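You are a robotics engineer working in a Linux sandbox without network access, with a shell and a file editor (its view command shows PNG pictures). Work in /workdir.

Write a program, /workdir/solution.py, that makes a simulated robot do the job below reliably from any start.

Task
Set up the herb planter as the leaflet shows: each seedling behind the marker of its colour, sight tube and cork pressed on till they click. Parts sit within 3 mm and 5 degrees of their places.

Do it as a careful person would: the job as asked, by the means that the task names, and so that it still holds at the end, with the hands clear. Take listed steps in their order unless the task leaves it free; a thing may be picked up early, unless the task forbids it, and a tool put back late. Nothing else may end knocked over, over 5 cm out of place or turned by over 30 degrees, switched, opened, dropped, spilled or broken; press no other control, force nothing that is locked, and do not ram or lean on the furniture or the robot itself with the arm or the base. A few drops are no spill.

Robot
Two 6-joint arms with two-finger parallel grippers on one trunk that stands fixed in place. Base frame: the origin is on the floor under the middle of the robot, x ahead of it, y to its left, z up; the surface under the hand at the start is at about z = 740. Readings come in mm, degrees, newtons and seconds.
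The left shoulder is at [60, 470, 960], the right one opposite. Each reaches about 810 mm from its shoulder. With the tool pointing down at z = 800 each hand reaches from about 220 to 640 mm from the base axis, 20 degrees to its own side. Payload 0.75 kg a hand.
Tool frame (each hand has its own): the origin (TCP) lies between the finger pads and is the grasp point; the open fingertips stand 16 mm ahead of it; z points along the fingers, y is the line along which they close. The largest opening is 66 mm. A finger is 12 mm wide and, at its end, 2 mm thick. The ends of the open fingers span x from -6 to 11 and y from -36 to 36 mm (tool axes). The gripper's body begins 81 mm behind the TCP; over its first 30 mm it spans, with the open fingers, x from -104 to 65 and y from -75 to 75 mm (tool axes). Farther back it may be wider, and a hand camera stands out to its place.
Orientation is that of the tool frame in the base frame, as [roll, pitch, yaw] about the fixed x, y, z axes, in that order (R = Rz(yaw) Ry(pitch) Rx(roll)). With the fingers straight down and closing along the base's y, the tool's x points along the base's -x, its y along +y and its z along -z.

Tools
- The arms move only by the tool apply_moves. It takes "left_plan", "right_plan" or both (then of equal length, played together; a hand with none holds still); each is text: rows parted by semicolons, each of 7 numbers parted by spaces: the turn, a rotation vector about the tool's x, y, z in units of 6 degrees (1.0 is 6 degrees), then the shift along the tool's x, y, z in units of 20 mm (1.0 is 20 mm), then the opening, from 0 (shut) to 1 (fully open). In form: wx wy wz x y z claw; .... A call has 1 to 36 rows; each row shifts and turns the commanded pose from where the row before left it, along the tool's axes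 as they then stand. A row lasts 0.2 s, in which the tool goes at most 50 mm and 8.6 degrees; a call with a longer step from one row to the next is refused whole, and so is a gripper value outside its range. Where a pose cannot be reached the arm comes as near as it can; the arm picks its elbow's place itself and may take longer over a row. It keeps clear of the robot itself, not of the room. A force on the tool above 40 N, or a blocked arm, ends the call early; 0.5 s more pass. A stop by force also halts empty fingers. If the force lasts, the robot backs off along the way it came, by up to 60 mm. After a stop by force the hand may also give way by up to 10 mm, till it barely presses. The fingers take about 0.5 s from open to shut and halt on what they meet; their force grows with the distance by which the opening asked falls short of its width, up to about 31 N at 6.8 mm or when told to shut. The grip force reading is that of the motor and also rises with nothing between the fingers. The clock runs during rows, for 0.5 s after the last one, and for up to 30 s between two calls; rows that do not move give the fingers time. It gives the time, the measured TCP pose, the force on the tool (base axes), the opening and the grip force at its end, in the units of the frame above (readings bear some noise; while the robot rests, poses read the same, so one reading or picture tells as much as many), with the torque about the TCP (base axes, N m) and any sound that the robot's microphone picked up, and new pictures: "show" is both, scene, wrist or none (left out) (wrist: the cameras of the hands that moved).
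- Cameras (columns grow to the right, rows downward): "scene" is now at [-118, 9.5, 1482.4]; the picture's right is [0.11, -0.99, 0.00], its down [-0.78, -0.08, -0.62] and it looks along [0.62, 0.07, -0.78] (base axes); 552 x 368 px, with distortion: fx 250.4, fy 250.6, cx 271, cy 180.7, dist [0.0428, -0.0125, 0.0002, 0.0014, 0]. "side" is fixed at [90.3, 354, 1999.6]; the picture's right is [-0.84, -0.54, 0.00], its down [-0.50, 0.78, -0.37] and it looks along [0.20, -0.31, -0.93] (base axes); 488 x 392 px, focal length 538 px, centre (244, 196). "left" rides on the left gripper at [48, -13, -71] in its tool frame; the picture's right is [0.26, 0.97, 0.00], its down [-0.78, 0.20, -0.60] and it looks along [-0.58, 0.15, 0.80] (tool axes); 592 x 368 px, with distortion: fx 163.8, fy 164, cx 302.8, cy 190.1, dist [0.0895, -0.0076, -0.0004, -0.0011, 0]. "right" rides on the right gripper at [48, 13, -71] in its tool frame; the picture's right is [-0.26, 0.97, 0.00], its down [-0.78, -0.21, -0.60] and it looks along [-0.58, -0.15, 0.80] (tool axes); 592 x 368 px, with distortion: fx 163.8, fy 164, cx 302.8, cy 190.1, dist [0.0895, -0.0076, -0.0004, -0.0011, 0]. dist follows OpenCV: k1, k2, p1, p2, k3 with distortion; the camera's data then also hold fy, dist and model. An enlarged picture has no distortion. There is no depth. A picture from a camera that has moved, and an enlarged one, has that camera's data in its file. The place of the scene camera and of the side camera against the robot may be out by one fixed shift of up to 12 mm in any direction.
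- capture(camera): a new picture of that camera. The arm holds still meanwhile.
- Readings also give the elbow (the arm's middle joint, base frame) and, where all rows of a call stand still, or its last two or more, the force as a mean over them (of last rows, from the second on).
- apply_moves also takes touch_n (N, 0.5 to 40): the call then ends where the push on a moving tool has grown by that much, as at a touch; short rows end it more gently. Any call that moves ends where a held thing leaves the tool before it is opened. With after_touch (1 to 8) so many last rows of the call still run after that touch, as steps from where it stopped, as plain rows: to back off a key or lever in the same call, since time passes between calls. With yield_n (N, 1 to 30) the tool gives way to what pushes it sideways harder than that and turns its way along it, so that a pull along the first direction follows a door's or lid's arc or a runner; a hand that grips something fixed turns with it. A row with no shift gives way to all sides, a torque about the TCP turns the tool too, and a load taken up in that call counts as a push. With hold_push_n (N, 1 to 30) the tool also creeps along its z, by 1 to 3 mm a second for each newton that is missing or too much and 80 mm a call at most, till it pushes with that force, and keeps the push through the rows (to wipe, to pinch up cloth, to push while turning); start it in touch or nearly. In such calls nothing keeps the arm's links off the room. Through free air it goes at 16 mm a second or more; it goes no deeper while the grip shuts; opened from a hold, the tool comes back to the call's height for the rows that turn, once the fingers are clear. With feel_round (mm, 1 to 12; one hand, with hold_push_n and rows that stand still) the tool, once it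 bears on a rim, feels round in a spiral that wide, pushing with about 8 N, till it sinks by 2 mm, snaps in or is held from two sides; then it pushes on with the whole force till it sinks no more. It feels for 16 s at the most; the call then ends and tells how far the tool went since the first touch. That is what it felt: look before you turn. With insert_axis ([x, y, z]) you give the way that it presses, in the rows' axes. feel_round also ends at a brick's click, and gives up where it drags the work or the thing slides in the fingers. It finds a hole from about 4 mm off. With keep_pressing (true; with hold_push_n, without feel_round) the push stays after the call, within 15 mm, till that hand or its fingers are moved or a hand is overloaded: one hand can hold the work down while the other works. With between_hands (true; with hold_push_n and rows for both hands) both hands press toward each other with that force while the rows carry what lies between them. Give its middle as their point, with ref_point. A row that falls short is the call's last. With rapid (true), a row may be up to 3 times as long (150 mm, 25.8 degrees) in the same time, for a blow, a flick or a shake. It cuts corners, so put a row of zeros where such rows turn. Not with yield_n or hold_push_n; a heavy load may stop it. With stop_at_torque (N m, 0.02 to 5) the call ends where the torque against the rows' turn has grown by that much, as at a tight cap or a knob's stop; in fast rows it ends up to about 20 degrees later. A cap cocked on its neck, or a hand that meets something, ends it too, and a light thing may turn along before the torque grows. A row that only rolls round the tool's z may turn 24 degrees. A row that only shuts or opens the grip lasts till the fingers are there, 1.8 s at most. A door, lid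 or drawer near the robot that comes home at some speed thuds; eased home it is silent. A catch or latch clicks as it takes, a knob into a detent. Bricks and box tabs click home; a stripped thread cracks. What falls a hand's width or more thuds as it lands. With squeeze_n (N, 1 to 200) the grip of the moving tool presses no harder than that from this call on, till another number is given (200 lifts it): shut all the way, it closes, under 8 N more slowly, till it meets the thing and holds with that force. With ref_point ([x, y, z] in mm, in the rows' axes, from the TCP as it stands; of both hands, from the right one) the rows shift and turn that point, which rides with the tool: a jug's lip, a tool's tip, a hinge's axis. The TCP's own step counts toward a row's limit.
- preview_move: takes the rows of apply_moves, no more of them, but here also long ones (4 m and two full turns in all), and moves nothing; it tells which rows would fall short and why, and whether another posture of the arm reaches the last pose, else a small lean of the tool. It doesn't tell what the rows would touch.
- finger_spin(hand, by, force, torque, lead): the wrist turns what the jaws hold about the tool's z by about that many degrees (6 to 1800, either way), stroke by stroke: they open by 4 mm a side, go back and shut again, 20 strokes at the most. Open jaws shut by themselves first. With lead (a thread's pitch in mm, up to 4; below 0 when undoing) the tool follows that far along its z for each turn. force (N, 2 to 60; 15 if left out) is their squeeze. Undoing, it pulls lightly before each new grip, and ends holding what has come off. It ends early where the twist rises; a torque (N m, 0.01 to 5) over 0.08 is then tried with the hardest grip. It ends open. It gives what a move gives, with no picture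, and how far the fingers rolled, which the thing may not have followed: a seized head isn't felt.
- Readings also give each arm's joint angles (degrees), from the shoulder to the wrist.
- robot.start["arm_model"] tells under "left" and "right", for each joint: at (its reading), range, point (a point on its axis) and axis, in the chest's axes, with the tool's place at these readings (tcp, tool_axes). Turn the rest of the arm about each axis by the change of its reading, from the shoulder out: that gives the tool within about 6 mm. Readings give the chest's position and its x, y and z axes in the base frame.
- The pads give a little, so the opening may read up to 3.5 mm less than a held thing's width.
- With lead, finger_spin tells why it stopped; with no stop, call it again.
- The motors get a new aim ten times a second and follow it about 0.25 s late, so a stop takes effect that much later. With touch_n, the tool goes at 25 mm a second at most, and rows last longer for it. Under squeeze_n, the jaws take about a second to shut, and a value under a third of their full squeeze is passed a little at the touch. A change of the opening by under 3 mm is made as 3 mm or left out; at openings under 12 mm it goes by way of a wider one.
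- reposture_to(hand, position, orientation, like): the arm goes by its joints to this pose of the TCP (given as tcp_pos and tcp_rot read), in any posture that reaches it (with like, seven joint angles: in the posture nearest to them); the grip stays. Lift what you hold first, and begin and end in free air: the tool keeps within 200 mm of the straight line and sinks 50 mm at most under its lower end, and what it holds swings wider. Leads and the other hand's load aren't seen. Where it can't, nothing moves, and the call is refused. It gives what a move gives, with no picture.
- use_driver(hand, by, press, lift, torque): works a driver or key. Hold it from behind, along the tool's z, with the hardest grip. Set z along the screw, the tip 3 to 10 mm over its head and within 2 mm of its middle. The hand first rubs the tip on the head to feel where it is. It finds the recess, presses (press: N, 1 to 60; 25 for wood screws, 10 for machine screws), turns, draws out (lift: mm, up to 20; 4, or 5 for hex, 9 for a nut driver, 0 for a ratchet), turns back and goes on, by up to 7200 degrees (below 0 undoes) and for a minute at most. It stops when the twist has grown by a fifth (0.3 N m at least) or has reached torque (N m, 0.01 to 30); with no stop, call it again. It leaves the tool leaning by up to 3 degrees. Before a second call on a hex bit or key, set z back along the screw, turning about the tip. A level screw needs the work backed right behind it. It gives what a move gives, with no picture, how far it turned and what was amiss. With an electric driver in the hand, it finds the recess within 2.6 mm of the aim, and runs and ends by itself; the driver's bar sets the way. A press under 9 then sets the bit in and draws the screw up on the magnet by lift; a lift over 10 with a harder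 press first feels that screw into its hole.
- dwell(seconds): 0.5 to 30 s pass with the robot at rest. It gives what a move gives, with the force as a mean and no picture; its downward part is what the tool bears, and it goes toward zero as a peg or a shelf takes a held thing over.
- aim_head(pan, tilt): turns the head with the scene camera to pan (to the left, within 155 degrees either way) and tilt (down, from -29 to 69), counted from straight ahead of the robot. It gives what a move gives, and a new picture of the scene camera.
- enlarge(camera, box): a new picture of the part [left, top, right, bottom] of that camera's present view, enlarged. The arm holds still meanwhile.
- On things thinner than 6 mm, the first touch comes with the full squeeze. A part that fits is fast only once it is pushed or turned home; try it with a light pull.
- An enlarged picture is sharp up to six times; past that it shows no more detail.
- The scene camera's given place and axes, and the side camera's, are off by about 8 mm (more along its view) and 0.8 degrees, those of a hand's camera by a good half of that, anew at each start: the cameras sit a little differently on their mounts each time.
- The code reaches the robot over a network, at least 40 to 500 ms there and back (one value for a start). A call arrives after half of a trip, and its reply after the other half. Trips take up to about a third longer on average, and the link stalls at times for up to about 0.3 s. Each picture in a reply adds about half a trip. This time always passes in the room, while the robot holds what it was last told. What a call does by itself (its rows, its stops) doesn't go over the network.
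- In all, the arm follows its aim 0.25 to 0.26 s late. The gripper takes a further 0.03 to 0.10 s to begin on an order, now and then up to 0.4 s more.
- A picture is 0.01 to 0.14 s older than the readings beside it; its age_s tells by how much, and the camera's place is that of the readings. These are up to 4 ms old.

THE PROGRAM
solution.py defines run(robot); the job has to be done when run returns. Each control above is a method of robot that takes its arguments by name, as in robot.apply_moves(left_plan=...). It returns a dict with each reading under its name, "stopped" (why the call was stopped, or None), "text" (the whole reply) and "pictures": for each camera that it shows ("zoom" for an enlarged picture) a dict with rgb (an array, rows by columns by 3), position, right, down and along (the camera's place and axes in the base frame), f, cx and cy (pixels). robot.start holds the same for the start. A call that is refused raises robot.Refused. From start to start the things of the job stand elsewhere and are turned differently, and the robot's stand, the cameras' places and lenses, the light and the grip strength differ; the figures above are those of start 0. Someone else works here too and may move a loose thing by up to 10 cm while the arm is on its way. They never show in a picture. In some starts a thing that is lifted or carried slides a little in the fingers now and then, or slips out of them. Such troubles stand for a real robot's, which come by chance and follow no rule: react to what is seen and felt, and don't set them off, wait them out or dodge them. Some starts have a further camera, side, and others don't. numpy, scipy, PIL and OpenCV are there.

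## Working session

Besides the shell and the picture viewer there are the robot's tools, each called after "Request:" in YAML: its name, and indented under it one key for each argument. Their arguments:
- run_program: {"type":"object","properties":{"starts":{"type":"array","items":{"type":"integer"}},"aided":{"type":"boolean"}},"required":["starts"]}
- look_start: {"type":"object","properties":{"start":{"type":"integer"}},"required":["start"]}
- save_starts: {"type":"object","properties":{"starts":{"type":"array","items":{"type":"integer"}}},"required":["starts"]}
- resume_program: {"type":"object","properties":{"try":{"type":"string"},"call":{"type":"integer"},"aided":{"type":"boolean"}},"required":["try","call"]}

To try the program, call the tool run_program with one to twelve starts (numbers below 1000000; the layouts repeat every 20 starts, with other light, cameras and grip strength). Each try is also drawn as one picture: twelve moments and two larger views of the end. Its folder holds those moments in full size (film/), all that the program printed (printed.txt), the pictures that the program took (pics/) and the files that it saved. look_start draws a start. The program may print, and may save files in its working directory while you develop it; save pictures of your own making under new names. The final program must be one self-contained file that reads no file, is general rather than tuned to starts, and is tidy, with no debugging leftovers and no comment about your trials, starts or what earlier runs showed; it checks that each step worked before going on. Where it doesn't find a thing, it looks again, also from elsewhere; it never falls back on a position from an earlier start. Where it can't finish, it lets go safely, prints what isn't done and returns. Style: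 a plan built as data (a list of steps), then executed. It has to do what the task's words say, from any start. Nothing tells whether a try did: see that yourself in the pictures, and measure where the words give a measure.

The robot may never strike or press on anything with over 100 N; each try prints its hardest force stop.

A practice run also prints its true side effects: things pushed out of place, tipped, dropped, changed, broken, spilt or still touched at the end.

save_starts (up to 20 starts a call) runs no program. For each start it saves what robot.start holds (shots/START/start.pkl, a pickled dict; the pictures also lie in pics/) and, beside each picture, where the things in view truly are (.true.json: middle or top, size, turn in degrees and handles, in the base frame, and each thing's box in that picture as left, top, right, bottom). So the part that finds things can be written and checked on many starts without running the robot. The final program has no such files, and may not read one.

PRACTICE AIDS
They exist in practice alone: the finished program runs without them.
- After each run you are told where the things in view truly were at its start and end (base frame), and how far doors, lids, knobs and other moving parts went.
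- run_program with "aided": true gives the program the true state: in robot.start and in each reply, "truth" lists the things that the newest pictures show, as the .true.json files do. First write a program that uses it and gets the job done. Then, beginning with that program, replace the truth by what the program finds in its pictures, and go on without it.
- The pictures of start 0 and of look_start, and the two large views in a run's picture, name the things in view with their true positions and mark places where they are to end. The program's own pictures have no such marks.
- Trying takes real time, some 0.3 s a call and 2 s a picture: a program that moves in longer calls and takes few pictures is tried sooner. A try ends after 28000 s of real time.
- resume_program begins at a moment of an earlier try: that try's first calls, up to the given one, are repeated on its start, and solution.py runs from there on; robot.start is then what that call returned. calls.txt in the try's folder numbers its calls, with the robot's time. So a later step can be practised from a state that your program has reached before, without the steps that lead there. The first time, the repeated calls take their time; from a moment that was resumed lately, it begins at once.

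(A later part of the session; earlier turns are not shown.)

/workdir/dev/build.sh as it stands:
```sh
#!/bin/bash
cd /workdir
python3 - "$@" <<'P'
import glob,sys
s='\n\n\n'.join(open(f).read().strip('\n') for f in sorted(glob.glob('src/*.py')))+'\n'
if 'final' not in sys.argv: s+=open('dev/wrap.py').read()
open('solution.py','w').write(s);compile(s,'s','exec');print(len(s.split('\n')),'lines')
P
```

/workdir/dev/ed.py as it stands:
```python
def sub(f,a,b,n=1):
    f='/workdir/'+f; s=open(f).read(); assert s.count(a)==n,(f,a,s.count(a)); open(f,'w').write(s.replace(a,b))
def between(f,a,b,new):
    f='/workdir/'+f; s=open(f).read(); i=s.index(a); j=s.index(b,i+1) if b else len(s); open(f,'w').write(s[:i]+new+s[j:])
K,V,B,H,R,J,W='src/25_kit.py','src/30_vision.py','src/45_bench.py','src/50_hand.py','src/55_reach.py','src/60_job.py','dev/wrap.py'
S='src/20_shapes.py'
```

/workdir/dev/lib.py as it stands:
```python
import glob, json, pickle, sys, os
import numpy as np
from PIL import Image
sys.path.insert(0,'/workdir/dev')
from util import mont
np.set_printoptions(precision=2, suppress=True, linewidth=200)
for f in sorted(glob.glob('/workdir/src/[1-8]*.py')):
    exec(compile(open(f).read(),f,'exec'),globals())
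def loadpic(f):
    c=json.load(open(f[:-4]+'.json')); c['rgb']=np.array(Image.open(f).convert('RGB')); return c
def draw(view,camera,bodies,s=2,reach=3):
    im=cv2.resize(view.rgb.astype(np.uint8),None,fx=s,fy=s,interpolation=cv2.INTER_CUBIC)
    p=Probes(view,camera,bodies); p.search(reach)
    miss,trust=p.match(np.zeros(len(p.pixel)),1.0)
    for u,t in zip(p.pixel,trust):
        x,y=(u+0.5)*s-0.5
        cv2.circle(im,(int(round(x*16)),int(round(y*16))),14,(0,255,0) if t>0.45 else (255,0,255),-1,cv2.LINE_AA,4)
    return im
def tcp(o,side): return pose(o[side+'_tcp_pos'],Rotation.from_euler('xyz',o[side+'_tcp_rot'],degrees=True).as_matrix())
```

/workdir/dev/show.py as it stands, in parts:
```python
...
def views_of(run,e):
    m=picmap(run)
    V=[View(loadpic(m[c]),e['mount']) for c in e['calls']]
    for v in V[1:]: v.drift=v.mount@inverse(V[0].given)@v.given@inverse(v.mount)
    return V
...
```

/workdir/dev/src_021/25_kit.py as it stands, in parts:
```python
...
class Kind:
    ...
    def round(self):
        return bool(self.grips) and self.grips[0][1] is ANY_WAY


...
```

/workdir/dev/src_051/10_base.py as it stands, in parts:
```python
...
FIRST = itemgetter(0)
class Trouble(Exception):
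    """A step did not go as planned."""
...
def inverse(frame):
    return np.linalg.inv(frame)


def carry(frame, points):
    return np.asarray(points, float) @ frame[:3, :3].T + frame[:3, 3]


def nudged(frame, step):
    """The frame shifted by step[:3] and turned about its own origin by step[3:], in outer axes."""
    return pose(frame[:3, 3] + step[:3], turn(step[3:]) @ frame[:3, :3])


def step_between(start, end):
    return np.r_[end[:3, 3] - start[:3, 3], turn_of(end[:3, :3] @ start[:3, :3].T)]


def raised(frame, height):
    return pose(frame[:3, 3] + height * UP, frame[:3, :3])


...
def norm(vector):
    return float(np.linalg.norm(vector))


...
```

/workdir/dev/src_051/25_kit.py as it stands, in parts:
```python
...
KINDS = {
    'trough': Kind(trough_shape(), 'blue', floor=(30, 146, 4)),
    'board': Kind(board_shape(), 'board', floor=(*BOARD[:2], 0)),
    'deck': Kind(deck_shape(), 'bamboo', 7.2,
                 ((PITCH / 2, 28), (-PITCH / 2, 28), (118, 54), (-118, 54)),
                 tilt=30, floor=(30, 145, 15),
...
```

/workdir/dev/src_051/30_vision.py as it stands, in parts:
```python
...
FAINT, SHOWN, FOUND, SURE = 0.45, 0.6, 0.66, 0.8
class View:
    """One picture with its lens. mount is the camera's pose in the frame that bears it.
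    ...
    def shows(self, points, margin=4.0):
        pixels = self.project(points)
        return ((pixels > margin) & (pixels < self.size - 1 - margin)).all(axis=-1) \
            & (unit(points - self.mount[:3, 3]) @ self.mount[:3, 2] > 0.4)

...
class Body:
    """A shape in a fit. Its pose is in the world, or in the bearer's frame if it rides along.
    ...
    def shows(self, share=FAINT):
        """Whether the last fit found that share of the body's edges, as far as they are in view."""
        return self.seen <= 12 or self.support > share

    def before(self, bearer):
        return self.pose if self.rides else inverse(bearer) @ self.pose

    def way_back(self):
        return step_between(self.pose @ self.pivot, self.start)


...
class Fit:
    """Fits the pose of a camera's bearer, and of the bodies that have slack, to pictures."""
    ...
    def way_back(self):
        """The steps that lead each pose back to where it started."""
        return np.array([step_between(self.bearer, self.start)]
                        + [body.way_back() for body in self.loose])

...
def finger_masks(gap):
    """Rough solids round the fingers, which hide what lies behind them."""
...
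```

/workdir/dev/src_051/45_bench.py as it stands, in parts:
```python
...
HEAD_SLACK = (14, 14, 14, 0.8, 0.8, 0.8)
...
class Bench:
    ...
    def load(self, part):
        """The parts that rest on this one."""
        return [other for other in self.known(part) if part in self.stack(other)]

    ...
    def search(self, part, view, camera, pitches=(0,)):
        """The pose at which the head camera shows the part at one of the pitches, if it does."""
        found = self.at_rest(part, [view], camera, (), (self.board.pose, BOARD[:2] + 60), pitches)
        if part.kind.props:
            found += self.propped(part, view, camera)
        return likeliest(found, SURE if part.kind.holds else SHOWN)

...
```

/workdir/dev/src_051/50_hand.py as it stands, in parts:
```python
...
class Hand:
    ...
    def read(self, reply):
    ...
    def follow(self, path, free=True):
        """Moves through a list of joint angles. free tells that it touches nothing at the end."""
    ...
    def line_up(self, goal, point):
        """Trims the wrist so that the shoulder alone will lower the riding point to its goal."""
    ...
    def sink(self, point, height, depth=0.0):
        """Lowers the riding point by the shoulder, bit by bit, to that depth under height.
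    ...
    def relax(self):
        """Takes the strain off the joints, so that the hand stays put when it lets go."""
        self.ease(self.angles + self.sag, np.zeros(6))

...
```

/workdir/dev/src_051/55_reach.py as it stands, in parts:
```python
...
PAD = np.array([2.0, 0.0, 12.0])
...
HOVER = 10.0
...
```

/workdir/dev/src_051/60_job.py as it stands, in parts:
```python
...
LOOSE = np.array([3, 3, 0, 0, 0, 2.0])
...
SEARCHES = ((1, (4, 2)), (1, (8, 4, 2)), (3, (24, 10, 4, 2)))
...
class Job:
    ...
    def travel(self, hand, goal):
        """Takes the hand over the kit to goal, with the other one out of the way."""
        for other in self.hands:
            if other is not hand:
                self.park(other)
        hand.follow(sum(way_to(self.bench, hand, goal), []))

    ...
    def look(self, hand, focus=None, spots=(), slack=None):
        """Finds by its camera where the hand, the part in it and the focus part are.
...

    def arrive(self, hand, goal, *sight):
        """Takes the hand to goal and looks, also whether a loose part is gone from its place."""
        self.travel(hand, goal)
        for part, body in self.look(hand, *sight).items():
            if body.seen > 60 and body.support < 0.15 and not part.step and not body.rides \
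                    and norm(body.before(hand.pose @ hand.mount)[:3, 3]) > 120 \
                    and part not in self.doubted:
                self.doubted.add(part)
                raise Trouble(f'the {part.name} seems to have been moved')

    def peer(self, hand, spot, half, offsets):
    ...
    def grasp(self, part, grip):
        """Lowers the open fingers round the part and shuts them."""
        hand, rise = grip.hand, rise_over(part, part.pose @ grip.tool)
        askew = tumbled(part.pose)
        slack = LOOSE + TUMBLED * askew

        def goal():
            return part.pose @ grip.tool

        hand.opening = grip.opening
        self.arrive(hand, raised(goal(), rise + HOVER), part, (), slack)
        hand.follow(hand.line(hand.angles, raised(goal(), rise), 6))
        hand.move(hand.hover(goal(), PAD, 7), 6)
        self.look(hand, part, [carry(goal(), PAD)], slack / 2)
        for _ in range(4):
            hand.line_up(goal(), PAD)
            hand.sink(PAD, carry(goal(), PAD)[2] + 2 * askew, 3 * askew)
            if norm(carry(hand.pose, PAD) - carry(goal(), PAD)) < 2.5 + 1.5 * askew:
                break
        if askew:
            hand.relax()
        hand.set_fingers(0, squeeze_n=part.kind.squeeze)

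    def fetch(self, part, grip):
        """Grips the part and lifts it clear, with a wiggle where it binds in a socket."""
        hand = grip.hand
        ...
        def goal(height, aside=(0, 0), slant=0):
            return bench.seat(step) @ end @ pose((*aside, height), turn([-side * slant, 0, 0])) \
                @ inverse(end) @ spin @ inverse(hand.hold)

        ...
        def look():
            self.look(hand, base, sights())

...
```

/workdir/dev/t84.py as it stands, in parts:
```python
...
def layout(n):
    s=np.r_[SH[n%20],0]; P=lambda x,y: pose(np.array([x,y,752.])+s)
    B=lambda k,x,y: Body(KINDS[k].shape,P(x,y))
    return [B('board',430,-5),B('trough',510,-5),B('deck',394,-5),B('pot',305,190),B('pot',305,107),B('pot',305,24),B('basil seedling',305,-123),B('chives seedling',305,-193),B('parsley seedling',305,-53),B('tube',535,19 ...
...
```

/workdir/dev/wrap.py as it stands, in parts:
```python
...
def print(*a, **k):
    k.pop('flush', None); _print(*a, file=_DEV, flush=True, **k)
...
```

View /workdir/dev/o.png

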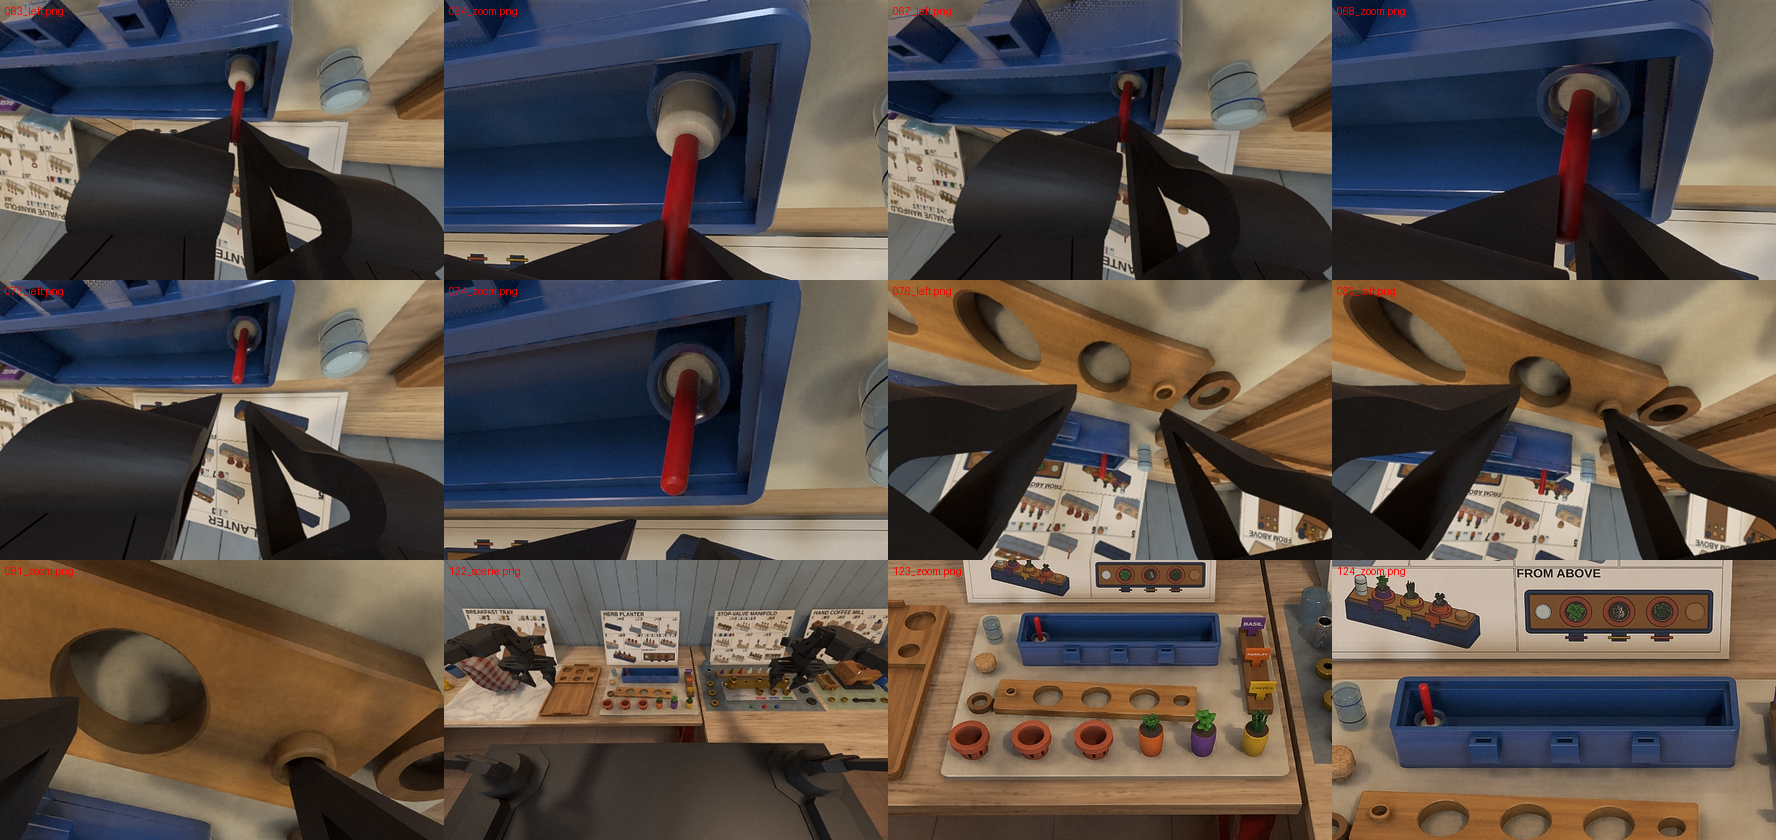

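```bash
cd /workdir/dev && cat > t89.py <<'E'
import pickle,glob,numpy as np,collections,re
np.set_printoptions(precision=2,suppress=True,linewidth=200)
S=collections.defaultdict(list)
for d in sorted(glob.glob('/workdir/runs/03[6-9]_*')+glob.glob('/workdir/runs/04*')+glob.glob('/workdir/runs/051*')):
    try: L=pickle.load(open(d+'/log.pkl','rb'))
    except OSError: continue
    for e in L:
        if e['tag'] not in ('left','right') or e['reaches']!=(2,2): continue
        for b in e['bodies']:
            s=b['slack']
            if s is None or b['rides'] or not b['name']: continue
            # grasp looks: LOOSE or LOOSE/2 times width
            if s[2]==0 and abs(s[0]/s[5]-1.5)<1e-6:
                S[b['name'].split()[-1],len(e['calls'])].append((b['support'],b['seen'],d[14:],e['calls'][0],s[0]))
for k,v in sorted(S.items()):
    v.sort(); a=np.array([x[0] for x in v])
    print(k,len(v),np.percentile(a,[2,5,10,50]),[(round(x[0],2),)+x[1:] for x in v if 0.4<x[0]<0.7][:10])
E
python3 t89.py
```

```text
('cork', 1) 101 [0.   0.11 0.76 0.85] []
('cork', 2) 94 [0.77 0.78 0.79 0.85] []
('deck', 1) 68 [0.17 0.69 0.81 0.92] [(np.float64(0.66), 786, '037_start221', 85, np.float64(3.0))]
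('deck', 2) 65 [0.67 0.68 0.75 0.85] [(np.float64(0.51), 1315, '037_start221', 88, np.float64(1.5)), (np.float64(0.67), 1438, '042_start374', 67, np.float64(1.5)), (np.float64(0.67), 1464, '042_start374', 225, np.float64(1.5)), (np.float64(0.68), 1456, '042_start374', 140, np.float64(1.5)), (np.float64(0.69), 1307, '039_start338', 80, np.float64(1.5))]
('float', 1) 55 [0.87 0.88 0.9  0.95] []
('float', 2) 55 [0.95 0.95 0.96 0.99] []
('marker', 1) 188 [0.85 0.89 0.91 0.97] []
('marker', 2) 188 [0.91 0.92 0.93 0.98] []
('pot', 1) 169 [0.14 0.8  0.83 0.93] []
('pot', 2) 164 [0.81 0.82 0.84 0.91] []
('seedling', 1) 162 [0.9  0.91 0.93 0.96] []
('seedling', 2) 162 [0.92 0.94 0.95 0.97] []
('tube', 1) 54 [0.55 0.61 0.66 0.81] [(np.float64(0.55), 114, '039_start326', 123, np.float64(3.0)), (np.float64(0.59), 113, '042_start412', 115, np.float64(9.0)), (np.float64(0.63), 100, '036_start259', 162, np.float64(3.0)), (np.float64(0.64), 113, '040_start326', 228, np.float64(3.0)), (np.float64(0.66), 98, '051_start1057', 119, np.float64(9.0)), (np.float64(0.66), 100, '051_start1115', 119, np.float64(9.0))]
('tube', 2) 53 [0.84 0.86 0.88 0.92] []
```

```bash
cd /workdir/dev && sed -n '/^#8[0-9] \|^#9[0-9] \|^#10[0-9] \|^#11[0-9] \|^#12[0-9] /p' ../runs/037_start221/dev.txt | cut -c1-200 | head -40; cat > t90.py <<'E'
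import glob,re,numpy as np,collections
S=collections.defaultdict(list)
for d in sorted(glob.glob('/workdir/runs/03[4-9]_*')+glob.glob('/workdir/runs/04*')+glob.glob('/workdir/runs/051*')):
    try: L=open(d+'/dev.txt').read().split('\n')
    except OSError: continue
    name=None
    for l in L:
        if 'FETCH' in l or 'DISLODGE' in l: name=l.split()[2] if l.split()[2] not in('basil','chives','parsley') else l.split()[3]; lean=int(re.search(r'lean (\d+)',l)[1]); n=0; last=None
        elif name and ' sink ' in l: n+=1; last=np.array(re.search(r'\[(.*?)\]',l)[1].split(),float)
        elif name and ' shut ' in l:
            if last is not None: S[name,lean>0].append((round(np.linalg.norm(last[:3]),1),n,d[14:],l.split()[0],l.split()[-1]))
            name=None
for k,v in sorted(S.items()):
    v.sort(reverse=True); print(k,len(v),[tuple(map(str,x)) for x in v[:4]])
E
python3 t90.py
```

```text
#83    search deck 0.94/2a 0.91/0r 0.67/0r 0.56/0r 
#83 survey missing [] 
#83 FETCH deck [381.  -13.2 752. ] lean 0 left h-2 t20 t 142.8
#85     fit2 left d=[-0.2 -1.2  0.5  0.1  0.3  0.2] 0.84 | deck [-0.8 -3.4  0.  -0.  -0.   0.5] 786/0.66
#89     fit3 left d=[-0.3  0.3 -0.4  0.  -0.3 -0.1] 0.69 | deck [-0.2  0.4  0.  -0.  -0.  -0.1] 1315/0.51
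#92       line_up 3 [ 0.2 -0.1  0.  -0.2  0.2  0. ] up 4.2
#94       sink 2 [ 0.5  0.2 -0.3 -0.2  0.1  0.1] F [-0.9  1.7  2.1]
#95       shut 29.0
#97     fit2 left d=[ 0.1  1.2  0.4 -0.1  0.1 -0. ] 0.89 | deck [-2.4 -0.8 -1.9 -0.5 -1.5  1. ] 1139/0.66
#99 PUT deck  gap 28.7 h1 t18
#103     fit2 left d=[ 1.2 -1.1 -0.7  0.2  0.2  0.1] 0.92 | trough [-0.  -0.3 -0.  -0.  -0.  -0. ] 2001/0.92 | deck [ 0.7  0.1 -1.6 -0.6  0.3  0.1] 1773/0.76
#103       off [-0.3  4.3 32.9  1.3  1.5  0.5] gap 28.7 F [-5.4  5.5 -0.9]
#107     fit2 left d=[-0.  0.  0. -0.  0.  0.] 0.91 | trough [ 0.2  0.1 -0.   0.   0.  -0. ] 2053/0.91 | deck [ 0.7  0.7 -2.3 -0.8  0.2 -0.2] 1861/0.91
#107       off [ 1.7 -1.2 37.1  0.1 -0.6  0.4] gap 28.7 F [ 6.5 -7.4 -0.2]
#109       line_up 2 [ 0.  -0.2  0.   0.7 -0.2  0. ] up 6.8
#111       sink 2 [-1.   1.2 -5.6  1.2  0.1  0.1] F [-6.   6.3 -1. ]
#114     fit1 left d=[0.4 0.1 0.  0.  0.1 0.1] 0.94 | trough [ 0.2  0.4  0.   0.  -0.   0.1] 2031/0.94 | deck [0.  0.2 0.  0.2 0.  0. ] 1911/0.86
#114       off [-0.5  1.4 20.   1.1  0.2 -0.1] gap 28.7 F [-6.   6.3 -1. ]
#118     fit1 left d=[ 0.   0.3 -0.3 -0.1  0.  -0. ] 0.93 | trough [ 0.1  0.1  0.   0.   0.  -0. ] 2112/0.93 | deck [-0. -0.  0. -0. -0.  0.] 1987/0.88
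#118       off [ 0.7 -4.4 15.4 -2.3 -0.2 -0.1] gap 28.7 F [ 7.5 -7.7 -3.1]
#120       line_up 2 [ 0.1  0.2  0.   0.4 -0.2  0.1] up 3.9
#123       sink 3 [-0.7  1.5 -5.3  0.9  0.2 -0. ] F [-1.1  0.3  0.6]
#126     fit1 left d=[ 0.4 -1.1 -0.1  0.3  0.3  0.1] 0.94 | trough [-0.1 -1.2 -0.  -0.  -0.  -0. ] 1976/0.95 | deck [ 0.4  0.2 -0.4  0.1  0.4 -0. ] 1506/0.88
#126       off [-1.   0.8  4.3 -1.   0.9 -0. ] gap 28.7 F [-1.1  0.3  0.6]
('cork', False) 102 [('2.4', '1', '051_start1113', '#213', '30.2'), ('2.2', '2', '034_start210', '#228', '30.4'), ('2.2', '1', '042_start378', '#206', '30.1'), ('2.2', '1', '042_start352', '#201', '30.5')]
('deck', False) 89 [('2.5', '1', '042_start374', '#230', '28.8'), ('2.4', '2', '034_start200', '#104', '28.8'), ('2.1', '1', '039_start338', '#85', '28.5'), ('2.0', '1', '039_start323', '#69', '28.4')]
('deck', True) 1 [('0.7', '1', '037_start228', '#175', '28.5')]
('float', False) 69 [('2.5', '1', '036_start248', '#36', '6.5'), ('2.3', '1', '042_start352', '#31', '6.9'), ('2.2', '1', '042_start414', '#31', '6.6'), ('2.2', '1', '036_start241', '#30', '6.7')]
('marker', False) 205 [('2.5', '2', '039_start339', '#566', '34.8'), ('2.4', '2', '039_start330', '#522', '34.8'), ('2.4', '1', '051_start1103', '#514', '34.9'), ('2.4', '1', '036_start266', '#566', '34.6')]
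('marker', True) 17 [('3.4', '1', '034_start214', '#869', '3.4'), ('3.2', '1', '034_start214', '#834', '3.7'), ('3.0', '1', '034_start214', '#800', '12.1'), ('2.8', '1', '034_start214', '#1098', '34.7')]
('pot', False) 184 [('2.5', '1', '039_start331', '#420', '50.5'), ('2.4', '3', '034_start200', '#385', '51.2'), ('2.3', '1', '039_start336', '#369', '50.4'), ('2.3', '1', '039_start326', '#333', '51.3')]
('pot', True) 1 [('2.2', '1', '039_start328', '#447', '51.2')]
('seedling', False) 179 [('2.5', '1', '051_start351', '#421', '32.5'), ('2.5', '1', '036_start246', '#436', '31.7'), ('2.4', '1', '042_start418', '#408', '31.7'), ('2.4', '1', '036_start257', '#451', '32.2')]
('seedling', True) 1 [('1.4', '1', '034_start208', '#532', '32.2')]
('tube', False) 60 [('2.3', '1', '042_start352', '#120', '24.6'), ('2.2', '1', '051_start1046', '#122', '24.9'), ('2.1', '2', '036_start246', '#143', '24.8'), ('2.1', '1', '040_start286', '#151', '24.9')]
```

```bash
cd /workdir/dev && grep -l "log.pkl" *.py; cat show.py; cat ../runs/051_start23/pics/076_*.json | head -c 600
```

```text
ba.py
drift2.py
exp_head.py
show.py
t12.py
t13.py
t2.py
t20.py
t21.py
t22.py
t23.py
t24.py
t25.py
t26.py
t31.py
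t32.py
t4.py
t41.py
t5.py
t50.py
t51.py
t52.py
t6.py
t66.py
t67.py
t73.py
t74.py
t88.py
t89.py
t9.py
wrap.py
"""show.py RUN CALL... : overlay of logged fits"""
from lib import *
def bodies_of(e):
    out=[]
    for b in e['bodies']:
        if b['name']: out.append(Body(KINDS[b['name']].shape,b['pose'],None,b['rides'],b['used']))
        else: out.append(finger_masks(e['gap']))
    return out
def picmap(run):
    cs=[int(l.split()[0]) for l in open(run+'/calls.txt') if l.split() and l.split()[-1] in('aim_head','capture','enlarge')]
    ps=sorted((p for p in glob.glob(run+'/pics/*.png') if not os.path.basename(p).startswith('000')),key=lambda p:int(os.path.basename(p).split('_')[0]))
    return dict(zip(cs,ps))
def views_of(run,e):
    m=picmap(run)
    V=[View(loadpic(m[c]),e['mount']) for c in e['calls']]
    for v in V[1:]: v.drift=v.mount@inverse(V[0].given)@v.given@inverse(v.mount)
    return V
if __name__=='__main__':
    run=glob.glob('/workdir/runs/'+sys.argv[1])[0]; L=pickle.load(open(run+'/log.pkl','rb')); ims=[]
    raw='raw' in sys.argv
    for c in sys.argv[2:]:
        if not c.isdigit(): continue
        e=[e for e in L if int(c) in e['calls']][-1]
        v=views_of(run,e)[e['calls'].index(int(c))]
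        ims.append(cv2.resize(v.rgb.astype(np.uint8),None,fx=1.3,fy=1.3) if raw else draw(v,e["out"][0],bodies_of(e),1.3))
    h=max(i.shape[0] for i in ims); w=max(i.shape[1] for i in ims)
    ims=[np.pad(i,((0,h-i.shape[0]),(0,w-i.shape[1]),(0,0))) for i in ims]
    if len(ims)%2 and len(ims)>1: ims.append(0*ims[0])
    im=np.vstack([np.hstack(ims[i:i+2]) for i in range(0,len(ims),2)])
    Image.fromarray(im).save('/workdir/dev/o.png')cat: '../runs/051_start23/pics/076_*.json': No such file or directory
```

```bash
cd /workdir/dev && nproc && cat > t91.py <<'E'
"""false accepts of a moved part at the first look of a grasp"""
from show import *
import multiprocessing as mp
def cascade(view,start,spread,make):
    best=(-np.inf,)
    for width,reaches in SEARCHES:
        bodies,focus=make(width)
        fit=Fit(start,spread*width,bodies); fit.run([view],reaches)
        supports=[fit.support]+[focus.support]*(focus.seen>12)
        strain=(fit.way_back()/fit.slacks*width)[[0,1+fit.loose.index(focus)]]
        score=sum(supports)-0.02*np.log1p((strain**2).sum(axis=1)).sum()
        best=max(best,(score,fit,focus,min(supports)),key=FIRST)
        if best[-1]>(SURE if reaches[0]<7 else FOUND): break
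    best[1].run([view],(2,2)); return best[1],best[2]
def job(a):
    cv2.setNumThreads(1)
    run,e,i,seed=a; rng=np.random.default_rng(seed); view=views_of(run,e)[0]; out=[]
    name=e['bodies'][i]['name']; w0=e['bodies'][i]['slack'][0]/3
    for k in range(6 if name=='deck' else 1):
        r=rng.uniform(8,45); a=rng.uniform(0,2*np.pi); d=np.array([r*np.cos(a)*(0.4 if name=='deck' else 1),r*np.sin(a),0,0,0,rng.uniform(-5,5)])
        def make(width):
            B=[]
            for j,b in enumerate(e['bodies']):
                if not b['name']: B.append(finger_masks(e['gap']))
                elif j==i: B.append(Body(KINDS[name].shape,nudged(b['pose'],d),LOOSE*width)); f=B[-1]
                else: B.append(Body(KINDS[b['name']].shape,b['pose'],b['slack']))
            return B,f
        fit,f=cascade(view,e['start'],e['slack']/w0,make)
        err=step_between(inverse(e['out'][0])@e['bodies'][i]['pose'],inverse(fit.bearer)@f.pose)
        out.append((name.split()[-1],norm(err[:3]),f.support,f.seen,fit.support,d[[0,1,5]],run[14:],e['calls'][0]))
    return out
if __name__=='__main__':
    A=[]
    for run in sorted(glob.glob('/workdir/runs/051*')+glob.glob('/workdir/runs/040*')):
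        for e in pickle.load(open(run+'/log.pkl','rb')):
            if e['tag'] not in ('left','right') or e['reaches']!=(2,2) or len(e['calls'])>1: continue
            for i,b in enumerate(e['bodies']):
                s=b['slack']
                if s is not None and not b['rides'] and b['name'] and s[2]==0 and abs(s[0]/s[5]-1.5)<1e-6 and b['support']>0.6: A.append((run,e,i,len(A)))
    print(len(A),flush=True)
    with mp.Pool(os.cpu_count()) as p: R=sum(p.map(job,A,1),[])
    pickle.dump(R,open('fa.pkl','wb'))
    for n in sorted({r[0] for r in R}):
        X=[r for r in R if r[0]==n]; good=[r for r in X if r[1]<3]; bad=[r for r in X if r[1]>=3 and (r[2]>FAINT or r[3]<=12) and r[4]>=SHOWN]
        print(n,len(X),'good',len(good),np.percentile([r[2] for r in good],[0,10,50]),'false accepts',len(bad))
        for r in sorted(bad,key=lambda r:-r[2])[:8]: print('     err %.0f sup %.2f seen %d all %.2f'%r[1:5],*r[5:])
E
OMP_NUM_THREADS=1 OPENBLAS_NUM_THREADS=1 timeout 570 python3 t91.py
```

```text
2
267
```

```bash
cd /workdir/dev && sed -i "s/    print(len(A),flush=True)/    A=[a for k,a in enumerate(A) if a[1]['bodies'][a[2]]['name']=='deck' and k%2==0 or k%5==0 and a[1]['bodies'][a[2]]['name']!='deck']; print(len(A),flush=True)/; s/range(6 if name/range(5 if name/" t91.py && time OMP_NUM_THREADS=1 OPENBLAS_NUM_THREADS=1 timeout 570 python3 t91.py
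```

```text
58
cork 9 good 3 [0.86 0.86 0.89] false accepts 0
deck 35 good 18 [0.82 0.84 0.91] false accepts 3
     err 13 sup 0.49 seen 554 all 0.79 [  5.23 -19.78   3.04] 051_start1096 61
     err 9 sup 0.47 seen 601 all 0.79 [14.04 19.   -3.95] 040_start386 60
     err 15 sup 0.45 seen 545 all 0.74 [-12.13 -22.63  -1.52] 051_start1096 61Traceback (most recent call last):
  File "/workdir/dev/t91.py", line 45, in <module>
    print(n,len(X),'good',len(good),np.percentile([r[2] for r in good],[0,10,50]),'false accepts',len(bad))
                                    ~~~~~~~~~~~~~^^^^^^^^^^^^^^^^^^^^^^^^^^^^^^^^
    return _quantile_unchecked(
        a, q, axis, out, overwrite_input, method, keepdims, weights)
    return _ureduce(a,
                    func=_quantile_ureduce_func,
    ...<5 lines>...
                    overwrite_input=overwrite_input,
                    method=method)
    r = func(a, **kwargs)
    result = _quantile(arr,
                       quantiles=q,
    ...<2 lines>...
                       out=out,
                       weights=wgt)
    slices_having_nans = np.isnan(arr[-1, ...])
                                  ~~~^^^^^^^^^
IndexError: index -1 is out of bounds for axis 0 with size 0

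real	1m57.961s
user	3m43.050s
sys	0m2.725s
```

```bash
cd /workdir/dev && python3 - <<'E'
import pickle,numpy as np
R=pickle.load(open('fa.pkl','rb'))
for n in sorted({r[0] for r in R}):
    X=[r for r in R if r[0]==n]
    print(n,'good',sorted(round(float(r[2]),2) for r in X if r[1]<3),'\n   bad',sorted(((round(float(r[2]),2),int(r[1]),r[3]) for r in X if r[1]>=3),reverse=True)[:10])
E
```

```text
cork good [0.86, 0.89, 0.9] 
   bad [(0.44, 17, 68), (0.2, 10, 100), (0.11, 19, 120), (0.03, 39, 102), (0.03, 31, 81), (0.01, 40, 128)]
deck good [0.82, 0.83, 0.84, 0.86, 0.88, 0.89, 0.89, 0.9, 0.91, 0.91, 0.92, 0.92, 0.93, 0.93, 0.94, 0.94, 0.94, 0.94] 
   bad [(0.49, 12, 554), (0.47, 8, 601), (0.45, 14, 545), (0.44, 23, 505), (0.43, 23, 505), (0.43, 20, 515), (0.4, 28, 717), (0.38, 41, 880), (0.38, 26, 666), (0.36, 19, 792)]
float good [] 
   bad [(0.34, 49, 57), (0.27, 28, 65), (0.09, 31, 63), (0.04, 43, 77)]
marker good [0.95, 0.97, 0.97, 0.98, 1.0, 1.0] 
   bad [(0.52, 15, 91), (0.45, 27, 83), (0.45, 23, 103), (0.41, 22, 155), (0.36, 37, 91), (0.32, 27, 77), (0.3, 36, 153)]
pot good [0.92] 
   bad [(0.31, 8, 174), (0.23, 45, 123), (0.18, 24, 160), (0.12, 20, 266), (0.08, 37, 260), (0.08, 33, 132), (0.08, 30, 246), (0.07, 35, 173)]
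seedling good [0.93, 0.95, 0.96] 
   bad [(0.3, 42, 23), (0.18, 35, 77), (0.17, 29, 55), (0.16, 23, 89), (0.15, 20, 74), (0.13, 33, 51), (0.12, 58, 85), (0.12, 43, 95), (0.1, 42, 89), (0.09, 29, 74)]
tube good [] 
   bad [(0.31, 44, 60), (0.26, 11, 134)]
```

```bash
cd /workdir/dev && cat > t92.py <<'E'
"""trough pose against the board in the head's surveys"""
from t84 import *
for run in sys.argv[1:]:
    d='/workdir/runs/'+run; n=int(run.split('start')[-1])
    P=sorted(glob.glob(d+'/pics/*.png'),key=lambda p:int(os.path.basename(p).split('_')[0]))
    idx=[i for i,p in enumerate(P) if p.endswith('scene.png') and i+2<len(P) and P[i+1].endswith('zoom.png') and P[i+2].endswith('zoom.png')]
    fix=None
    for i in idx:
        v0=View(loadpic(P[i])); V=[View(loadpic(p)) for p in P[i+1:i+3]]
        for v in V: v.drift=inverse(v0.given)@v.given
        B=layout(n)[:2]
        if fix is None:
            f=Fit(v0.given,HEAD_SLACK,B).run(V,(40,20,10,5,3,2)); fix=f.bearer@inverse(v0.given)
        B[1]=Body(B[1].shape,B[1].pose,(4,4,0,0,0,2))
        f=Fit(fix@v0.given,(0.3,0.3,0.3,0.02,0.02,0.02),B).run(V,(10,5,3,2))
        print(run,os.path.basename(P[i]),-B[1].way_back()[[0,1,5]],'%.2f %.2f'%(B[0].support,B[1].support))
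E
python3 t92.py 052_start518 052_start506 052_start515 041_start414 041_start418; cat ../runs/041_start414/printed.txt ../runs/041_start418/printed.txt
```

```text
052_start518 005_scene.png [0.51 0.13 0.04] 0.89 0.99
052_start518 091_scene.png [ 2.13  0.02 -0.54] 0.91 0.98
052_start518 343_scene.png [ 2.72  0.12 -0.57] 0.78 0.57
052_start518 711_scene.png [ 3.26  0.39 -0.63] 0.88 0.47
052_start506 006_scene.png [ 0.22  0.02 -0.03] 0.79 0.99
052_start506 122_scene.png [ 0.47 -0.02 -0.03] 0.83 0.98
052_start506 810_scene.png [ 0.92 -0.38 -0.04] 0.91 0.45
052_start515 006_scene.png [0.65 0.15 0.02] 0.87 0.99
052_start515 256_scene.png [ 1.37 -0.15 -0.07] 0.72 0.56
052_start515 687_scene.png [ 1.96 -0.31 -0.14] 0.80 0.44
041_start414 006_scene.png [ 0.35  0.05 -0.02] 0.91 0.99
041_start414 432_scene.png [ 1.58  0.16 -0.24] 0.77 0.57
041_start414 664_scene.png [ 1.69  0.24 -0.2 ] 0.83 0.45
041_start418 006_scene.png [ 0.59  0.12 -0.  ] 0.89 1.00
041_start418 675_scene.png [1.9  0.37 0.06] 0.86 0.45
Trouble: the parsley seedling has slipped out of the right hand
The planter is set up.
The planter is set up.
```

```bash
cd /workdir/dev && tail -22 ../runs/051_start23/dev.txt | cut -c1-200; cat > t93.py <<'E'
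"""end offsets against the trough, from the truth"""
import glob,pickle,numpy as np,collections,sys
np.set_printoptions(precision=2,suppress=True,linewidth=200)
S=collections.defaultdict(list)
for d in sorted(sum((glob.glob('/workdir/runs/'+a) for a in sys.argv[1:]),[])):
    try: L=pickle.load(open(d+'/log.pkl','rb'))
    except OSError: continue
    if 'is set up' not in open(d+'/dev.txt').read(): continue
    T={}
    for e in L[-25:]:
        for q in e['truth'] or ():
            k=q['name']
            if 'pot' in k and 'board' not in k: k=('pot',round(q['centre'][1]/20))
            T[k]=q
    if 'blue planter trough' not in T or 'bamboo deck' not in T: continue
    t=T['blue planter trough']; c=np.array(t['centre'][:2])+(7.05,0)
    for k,q in T.items():
        p=np.array(q['centre'][:2])-c
        if q['centre'][2]<790 or abs(p[0])>60: continue
        nom={'bamboo deck':(0,0),'basil seedling':(0,70),'chives seedling':(0,0),'parsley seedling':(0,-70),'clear sight tube':(0,123.3),'cork stopper':(0,-123.3),'level float':(0,123.3)}.get(k)
        if k[0]=='pot': nom=(0,round(p[1]/70)*70); k='pot %d'%nom[1]
        if 'marker' in k: nom=(-44.6,round(p[1]/70)*70)
        if nom is not None: S[k].append((*(p-nom),d[14:]))
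for k,v in sorted(S.items()):
    A=np.array([x[:2] for x in v]); r=np.hypot(*A.T)
    print('%-18s'%k,len(A),'mean',A.mean(0),'sd',A.std(0),'r',np.percentile(r,[50,90,100]),[(x[2],round(x[0],1),round(x[1],1)) for x,q in zip(v,r) if q>2.7])
E
python3 t93.py '036*' '039*' '04*' '051*' | sed 's/np.float64//g'
```

```text
#576       off [ 1.   0.1 -2.3 -0.5  0.4 -0.4] gap 34.7 F [-0.5 -0.5 10.2]
#581     fit1 right d=[ 0.2 -0.1  0.2  0.   0.1  0.1] 0.95 | parsley marker [ 0.5 -0.  -0.3 -0.3 -0.1 -0.4] 262/0.97
#581       off [ 0.4 -0.  -0.3 -0.3 -0.  -0.4] gap 48.0 F [ 2.7  1.5 -3. ]
#586 survey missing [] float 0.00
The planter is set up.
level float [510.0, 68.0, 792.0] -89.0 0 [759.0, 825.0]
bamboo deck [511.0, -56.0, 807.0] -90.0 0 [796.0, 819.0]
slotted plant pot [512.0, 13.0, 805.0] -111.0 0 [786.0, 824.0]
basil seedling [512.0, 13.0, 828.0] -94.0 0 [790.0, 867.0]
basil marker [466.0, 14.0, 807.0] -89.0 0 [780.0, 834.0]
slotted plant pot [510.0, -57.0, 805.0] -109.0 0 [786.0, 824.0]
chives seedling [511.0, -57.0, 835.0] -45.0 0 [790.0, 880.0]
chives marker [466.0, -56.0, 807.0] -90.0 0 [780.0, 834.0]
slotted plant pot [511.0, -126.0, 805.0] -101.0 0 [786.0, 824.0]
parsley seedling [511.0, -126.0, 825.0] -106.0 0 [790.0, 860.0]
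parsley marker [467.0, -125.0, 807.0] -90.0 0 [780.0, 834.0]
clear sight tube [511.0, 67.0, 835.0] -100.0 0 [812.0, 857.0]
cork stopper [510.0, -179.0, 813.0] -175.0 0 [800.0, 826.0]
knurled gland nut [333.0, -375.0, 747.0] -90.0 0 [740.0, 755.0]
knurled gland nut [402.0, -375.0, 747.0] -90.0 0 [740.0, 755.0]
green index cap [312.0, -552.0, 747.0] -90.0 0 [740.0, 754.0]
#586 END real 1949s cpu 297s
bamboo deck        52 mean [-0.01 -0.23] sd [0.78 0.67] r [1.   1.45 1.45] []
basil marker       52 mean [ 0.36 -0.1 ] sd [0.73 0.6 ] r [0.55 1.14 3.69] [('039_start366', (3.6), (1.0))]
basil seedling     52 mean [ 0.58 -0.63] sd [1.06 0.96] r [1.38 2.21 2.95] [('036_start270', (2.0), (-2.0)), ('039_start323', (-2.1), (-2.0)), ('039_start330', (3.0), (0.0)), ('051_start1115', (1.9), (-2.0))]
chives marker      52 mean [0.22 0.02] sd [0.47 0.75] r [0.82 1.14 2.07] []
chives seedling    52 mean [ 0.43 -0.5 ] sd [1.03 0.99] r [1.38 2.21 2.79] [('040_start386', (2.0), (-2.0)), ('042_start378', (1.9), (2.0))]
clear sight tube   52 mean [ 0.12 -0.53] sd [1.03 0.67] r [1.09 1.67 3.96] [('039_start366', (4.0), (-0.3))]
cork stopper       52 mean [-0.09  0.07] sd [1.04 0.67] r [1.04 1.61 4.06] [('039_start331', (-3.0), (0.3)), ('039_start366', (-4.0), (0.3))]
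level float        52 mean [ 0.12 -0.45] sd [0.89 0.46] r [0.5  1.3  4.96] [('039_start366', (5.0), (-0.3))]
parsley marker     52 mean [0.13 0.08] sd [0.66 0.58] r [0.55 1.14 2.65] []
parsley seedling   52 mean [0.49 0.21] sd [1.01 1.08] r [1.38 2.21 2.86] [('039_start331', (-2.0), (2.0))]
pot -70            52 mean [0.2  0.06] sd [0.9  0.91] r [1.05 2.   2.28] []
pot 0              52 mean [ 0.32 -0.33] sd [0.9  0.93] r [1.   2.19 2.79] [('042_start378', (1.9), (2.0))]
pot 70             52 mean [ 0.45 -0.42] sd [0.91 0.84] r [1.05 2.19 2.26] []
```

```bash
cd /workdir && python3 - <<'E'
import json,glob
f=sorted(glob.glob('shots/1000/pics/*scene.true.json'))[0]
J=json.load(open(f)); J=J if isinstance(J,list) else J
print(type(J), (list(J.keys()) if isinstance(J,dict) else len(J)))
for q in (J if isinstance(J,list) else J.get('things',[]))[:40]:
    if any(k in q['name'] for k in ('trough','deck','basil','board')): print(q)
E
cat > dev/t94.py <<'E'
"""lateral offsets of the held part at each look of a put"""
import glob,re,numpy as np,collections,sys
np.set_printoptions(precision=2,suppress=True,linewidth=200)
S=collections.defaultdict(list)
for d in sorted(sum((glob.glob('/workdir/runs/'+a) for a in sys.argv[1:]),[])):
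    try: L=open(d+'/dev.txt').read().split('\n')
    except OSError: continue
    name=None
    for l in L:
        if ' PUT ' in l: name=l.split(' gap')[0].split()[-1]; name=None if 'stop' in l else name; gap=float(l.split('gap')[1].split()[0]); offs=[]
        elif 'FETCH' in l or 'PRESS' in l or 'Trouble' in l: name=None
        elif name and ' fit' in l: side=l.split()[2]; fit=l
        elif name and ' off ' in l:
            o=np.array(re.search(r'\[(.*?)\]',l)[1].split(),float); g=float(l.split('gap')[1].split()[0])
            if g>gap+5 and len(offs)>=2:
                S[name,side].append((*offs[-2][:2],*offs[-1][:3],*o[:2])); name=None
            offs.append(o)
for k,v in sorted(S.items()):
    A=np.array(v); print('%-22s'%(k,),len(A),'gate',A[:,:2].mean(0),A[:,:2].std(0),'seat',A[:,2:5].mean(0),A[:,2:5].std(0),'free',A[:,5:].mean(0),A[:,5:].std(0))
E
python3 dev/t94.py '039*' '04*' '051*'
```

```text
<class 'dict'> ['time_s', 'things']
{'name': 'bamboo deck', 'centre': [394.0, -5.0, 763.0], 'size': [290.0, 60.0, 23.0], 'yaw': -90.0, 'tilt': 0, 'foot_top_z': [752.0, 775.0], 'box': [181, 209, 271, 245]}
{'name': 'basil seedling', 'centre': [305.0, -123.0, 790.0], 'size': [33.0, 33.0, 77.0], 'yaw': -90.0, 'tilt': 0, 'foot_top_z': [752.0, 829.0], 'box': [261, 226, 273, 247]}
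{'name': 'basil marker', 'centre': [530.0, -210.0, 779.0], 'size': [36.0, 4.0, 54.0], 'yaw': -90.0, 'tilt': 0, 'foot_top_z': [752.0, 806.0], 'box': [271, 177, 281, 185]}
{'name': 'potting board', 'centre': [430.0, -5.0, 754.0], 'size': [470.0, 340.0, 28.0], 'yaw': -90.0, 'tilt': 0, 'foot_top_z': [740.0, 768.0], 'box': [150, 174, 306, 286]}
('cork', 'left')       2 gate [-0.35  0.95] [0.35 0.35] seat [0.55 0.25 1.3 ] [0.15 0.35 0.1 ] free [1.35 0.05] [0.15 0.05]
('cork', 'right')      39 gate [-0.78 -0.67] [0.7  0.76] seat [ 0.41 -0.06  1.59] [0.5  0.66 0.37] free [0.75 0.27] [0.77 0.6 ]
('deck', 'left')       26 gate [-0.65  0.56] [0.78 0.45] seat [-0.68  0.73  0.88] [0.92 0.33 0.47] free [-0.11  0.68] [0.83 0.41]
('deck', 'right')      15 gate [-0.39 -0.26] [0.8  0.91] seat [-0.53 -0.26  0.91] [0.68 0.53 0.14] free [-0.13 -0.07] [0.79 0.76]
('float', 'left')      34 gate [-0.89  0.54] [0.57 0.36] seat [ 0.25 -0.32 -0.09] [1.39 0.72 1.21] free [-0.62 -0.11] [0.68 0.34]
('float', 'right')     7 gate [-1.47 -1.24] [0.52 0.48] seat [-0.13 -0.11  0.41] [0.86 0.27 0.65] free [-1.39 -0.64] [0.55 0.42]
('marker', 'left')     22 gate [-1.17  0.72] [1.19 0.23] seat [-0.4  -0.03  0.22] [2.02 0.53 0.19] free [ 0.44 -0.31] [0.51 0.47]
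('marker', 'right')    99 gate [-0.44 -0.75] [1.06 0.41] seat [-0.06 -0.4  -0.47] [1.56 0.63 0.94] free [ 0.29 -0.12] [0.52 0.52]
('pot', 'left')        36 gate [-0.77  0.44] [1.23 1.18] seat [ 0.2  -0.06  0.49] [0.81 0.96 1.07] free [ 0.17 -0.37] [0.72 0.57]
('pot', 'right')       87 gate [-1.14 -0.76] [0.98 0.89] seat [0.47 1.06 0.12] [0.75 0.64 0.55] free [0.36 1.11] [0.61 0.6 ]
('seedling', 'left')   55 gate [-0.7   0.23] [0.95 1.06] seat [-0.48  0.17  0.95] [0.74 0.91 0.52] free [-0.11  0.2 ] [0.77 0.62]
('seedling', 'right')  69 gate [-1.63  0.36] [0.84 0.69] seat [-0.74  0.33  0.89] [0.55 0.47 0.43] free [-0.49  0.33] [0.53 0.42]
('tube', 'left')       41 gate [-0.66  0.78] [0.26 0.52] seat [-0.06  0.12  1.19] [0.24 0.44 0.27] free [-0.1   0.05] [0.41 0.44]
```

```bash
cd /workdir/dev && python3 - <<'E'
from ed import *
sub(J,'''    def arrive(self, hand, goal, *sight):
        """Takes the hand to goal and looks, also whether a loose part is gone from its place."""
        self.travel(hand, goal)
        for part, body in self.look(hand, *sight).items():
            if body.seen > 60 and body.support < 0.15 and not part.step and not body.rides \\
                    and norm(body.before(hand.pose @ hand.mount)[:3, 3]) > 120 \\
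                    and part not in self.doubted:
                self.doubted.add(part)
                raise Trouble(f'the {part.name} seems to have been moved')
''','''    def doubt(self, part):
        """Calls for a new survey because of a part, once in a step."""
        if part not in self.doubted:
            self.doubted.add(part)
            raise Trouble(f'the {part.name} seems to have been moved')

    def arrive(self, hand, goal, *sight):
        """Takes the hand to goal and looks, also whether a loose part is gone from its place."""
        self.travel(hand, goal)
        bodies = self.look(hand, *sight)
        for part, body in bodies.items():
            if body.seen > 60 and body.support < 0.15 and not part.step and not body.rides \\
                    and norm(body.before(hand.pose @ hand.mount)[:3, 3]) > 120:
                self.doubt(part)
        return bodies
''')
sub(J,'''        self.arrive(hand, raised(goal(), rise + HOVER), part, (), slack)
        hand.follow(''','''        body = self.arrive(hand, raised(goal(), rise + HOVER), part, (), slack)[part]
        if not askew and not body.shows(SHOWN):
            self.doubt(part)
        hand.follow(''')
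sub(J,'''        for _ in range(4):
            hand.line_up(goal(), PAD)
            hand.sink(PAD, carry(goal(), PAD)[2] + 2 * askew, 3 * askew)
            if norm(carry(hand.pose, PAD) - carry(goal(), PAD)) < 2.5 + 1.5 * askew:
                break
        if askew:
            hand.relax()
''','''        for _ in range(4):
            hand.line_up(goal(), PAD)
            hand.sink(PAD, carry(goal(), PAD)[2] + 2 * askew, 3 * askew)
            miss = norm(carry(hand.pose, PAD) - carry(goal(), PAD))
            if miss < 2.5 + 1.5 * askew:
                break
        if askew:
            hand.relax()
        elif miss > 4:
            raise Trouble(f'the fingers do not get round the {part.name}')
''')
E
cd .. && echo '{"steps":[0,1]}' > dev/opt.json && dev/build.sh
```

```text
2441 lines
```

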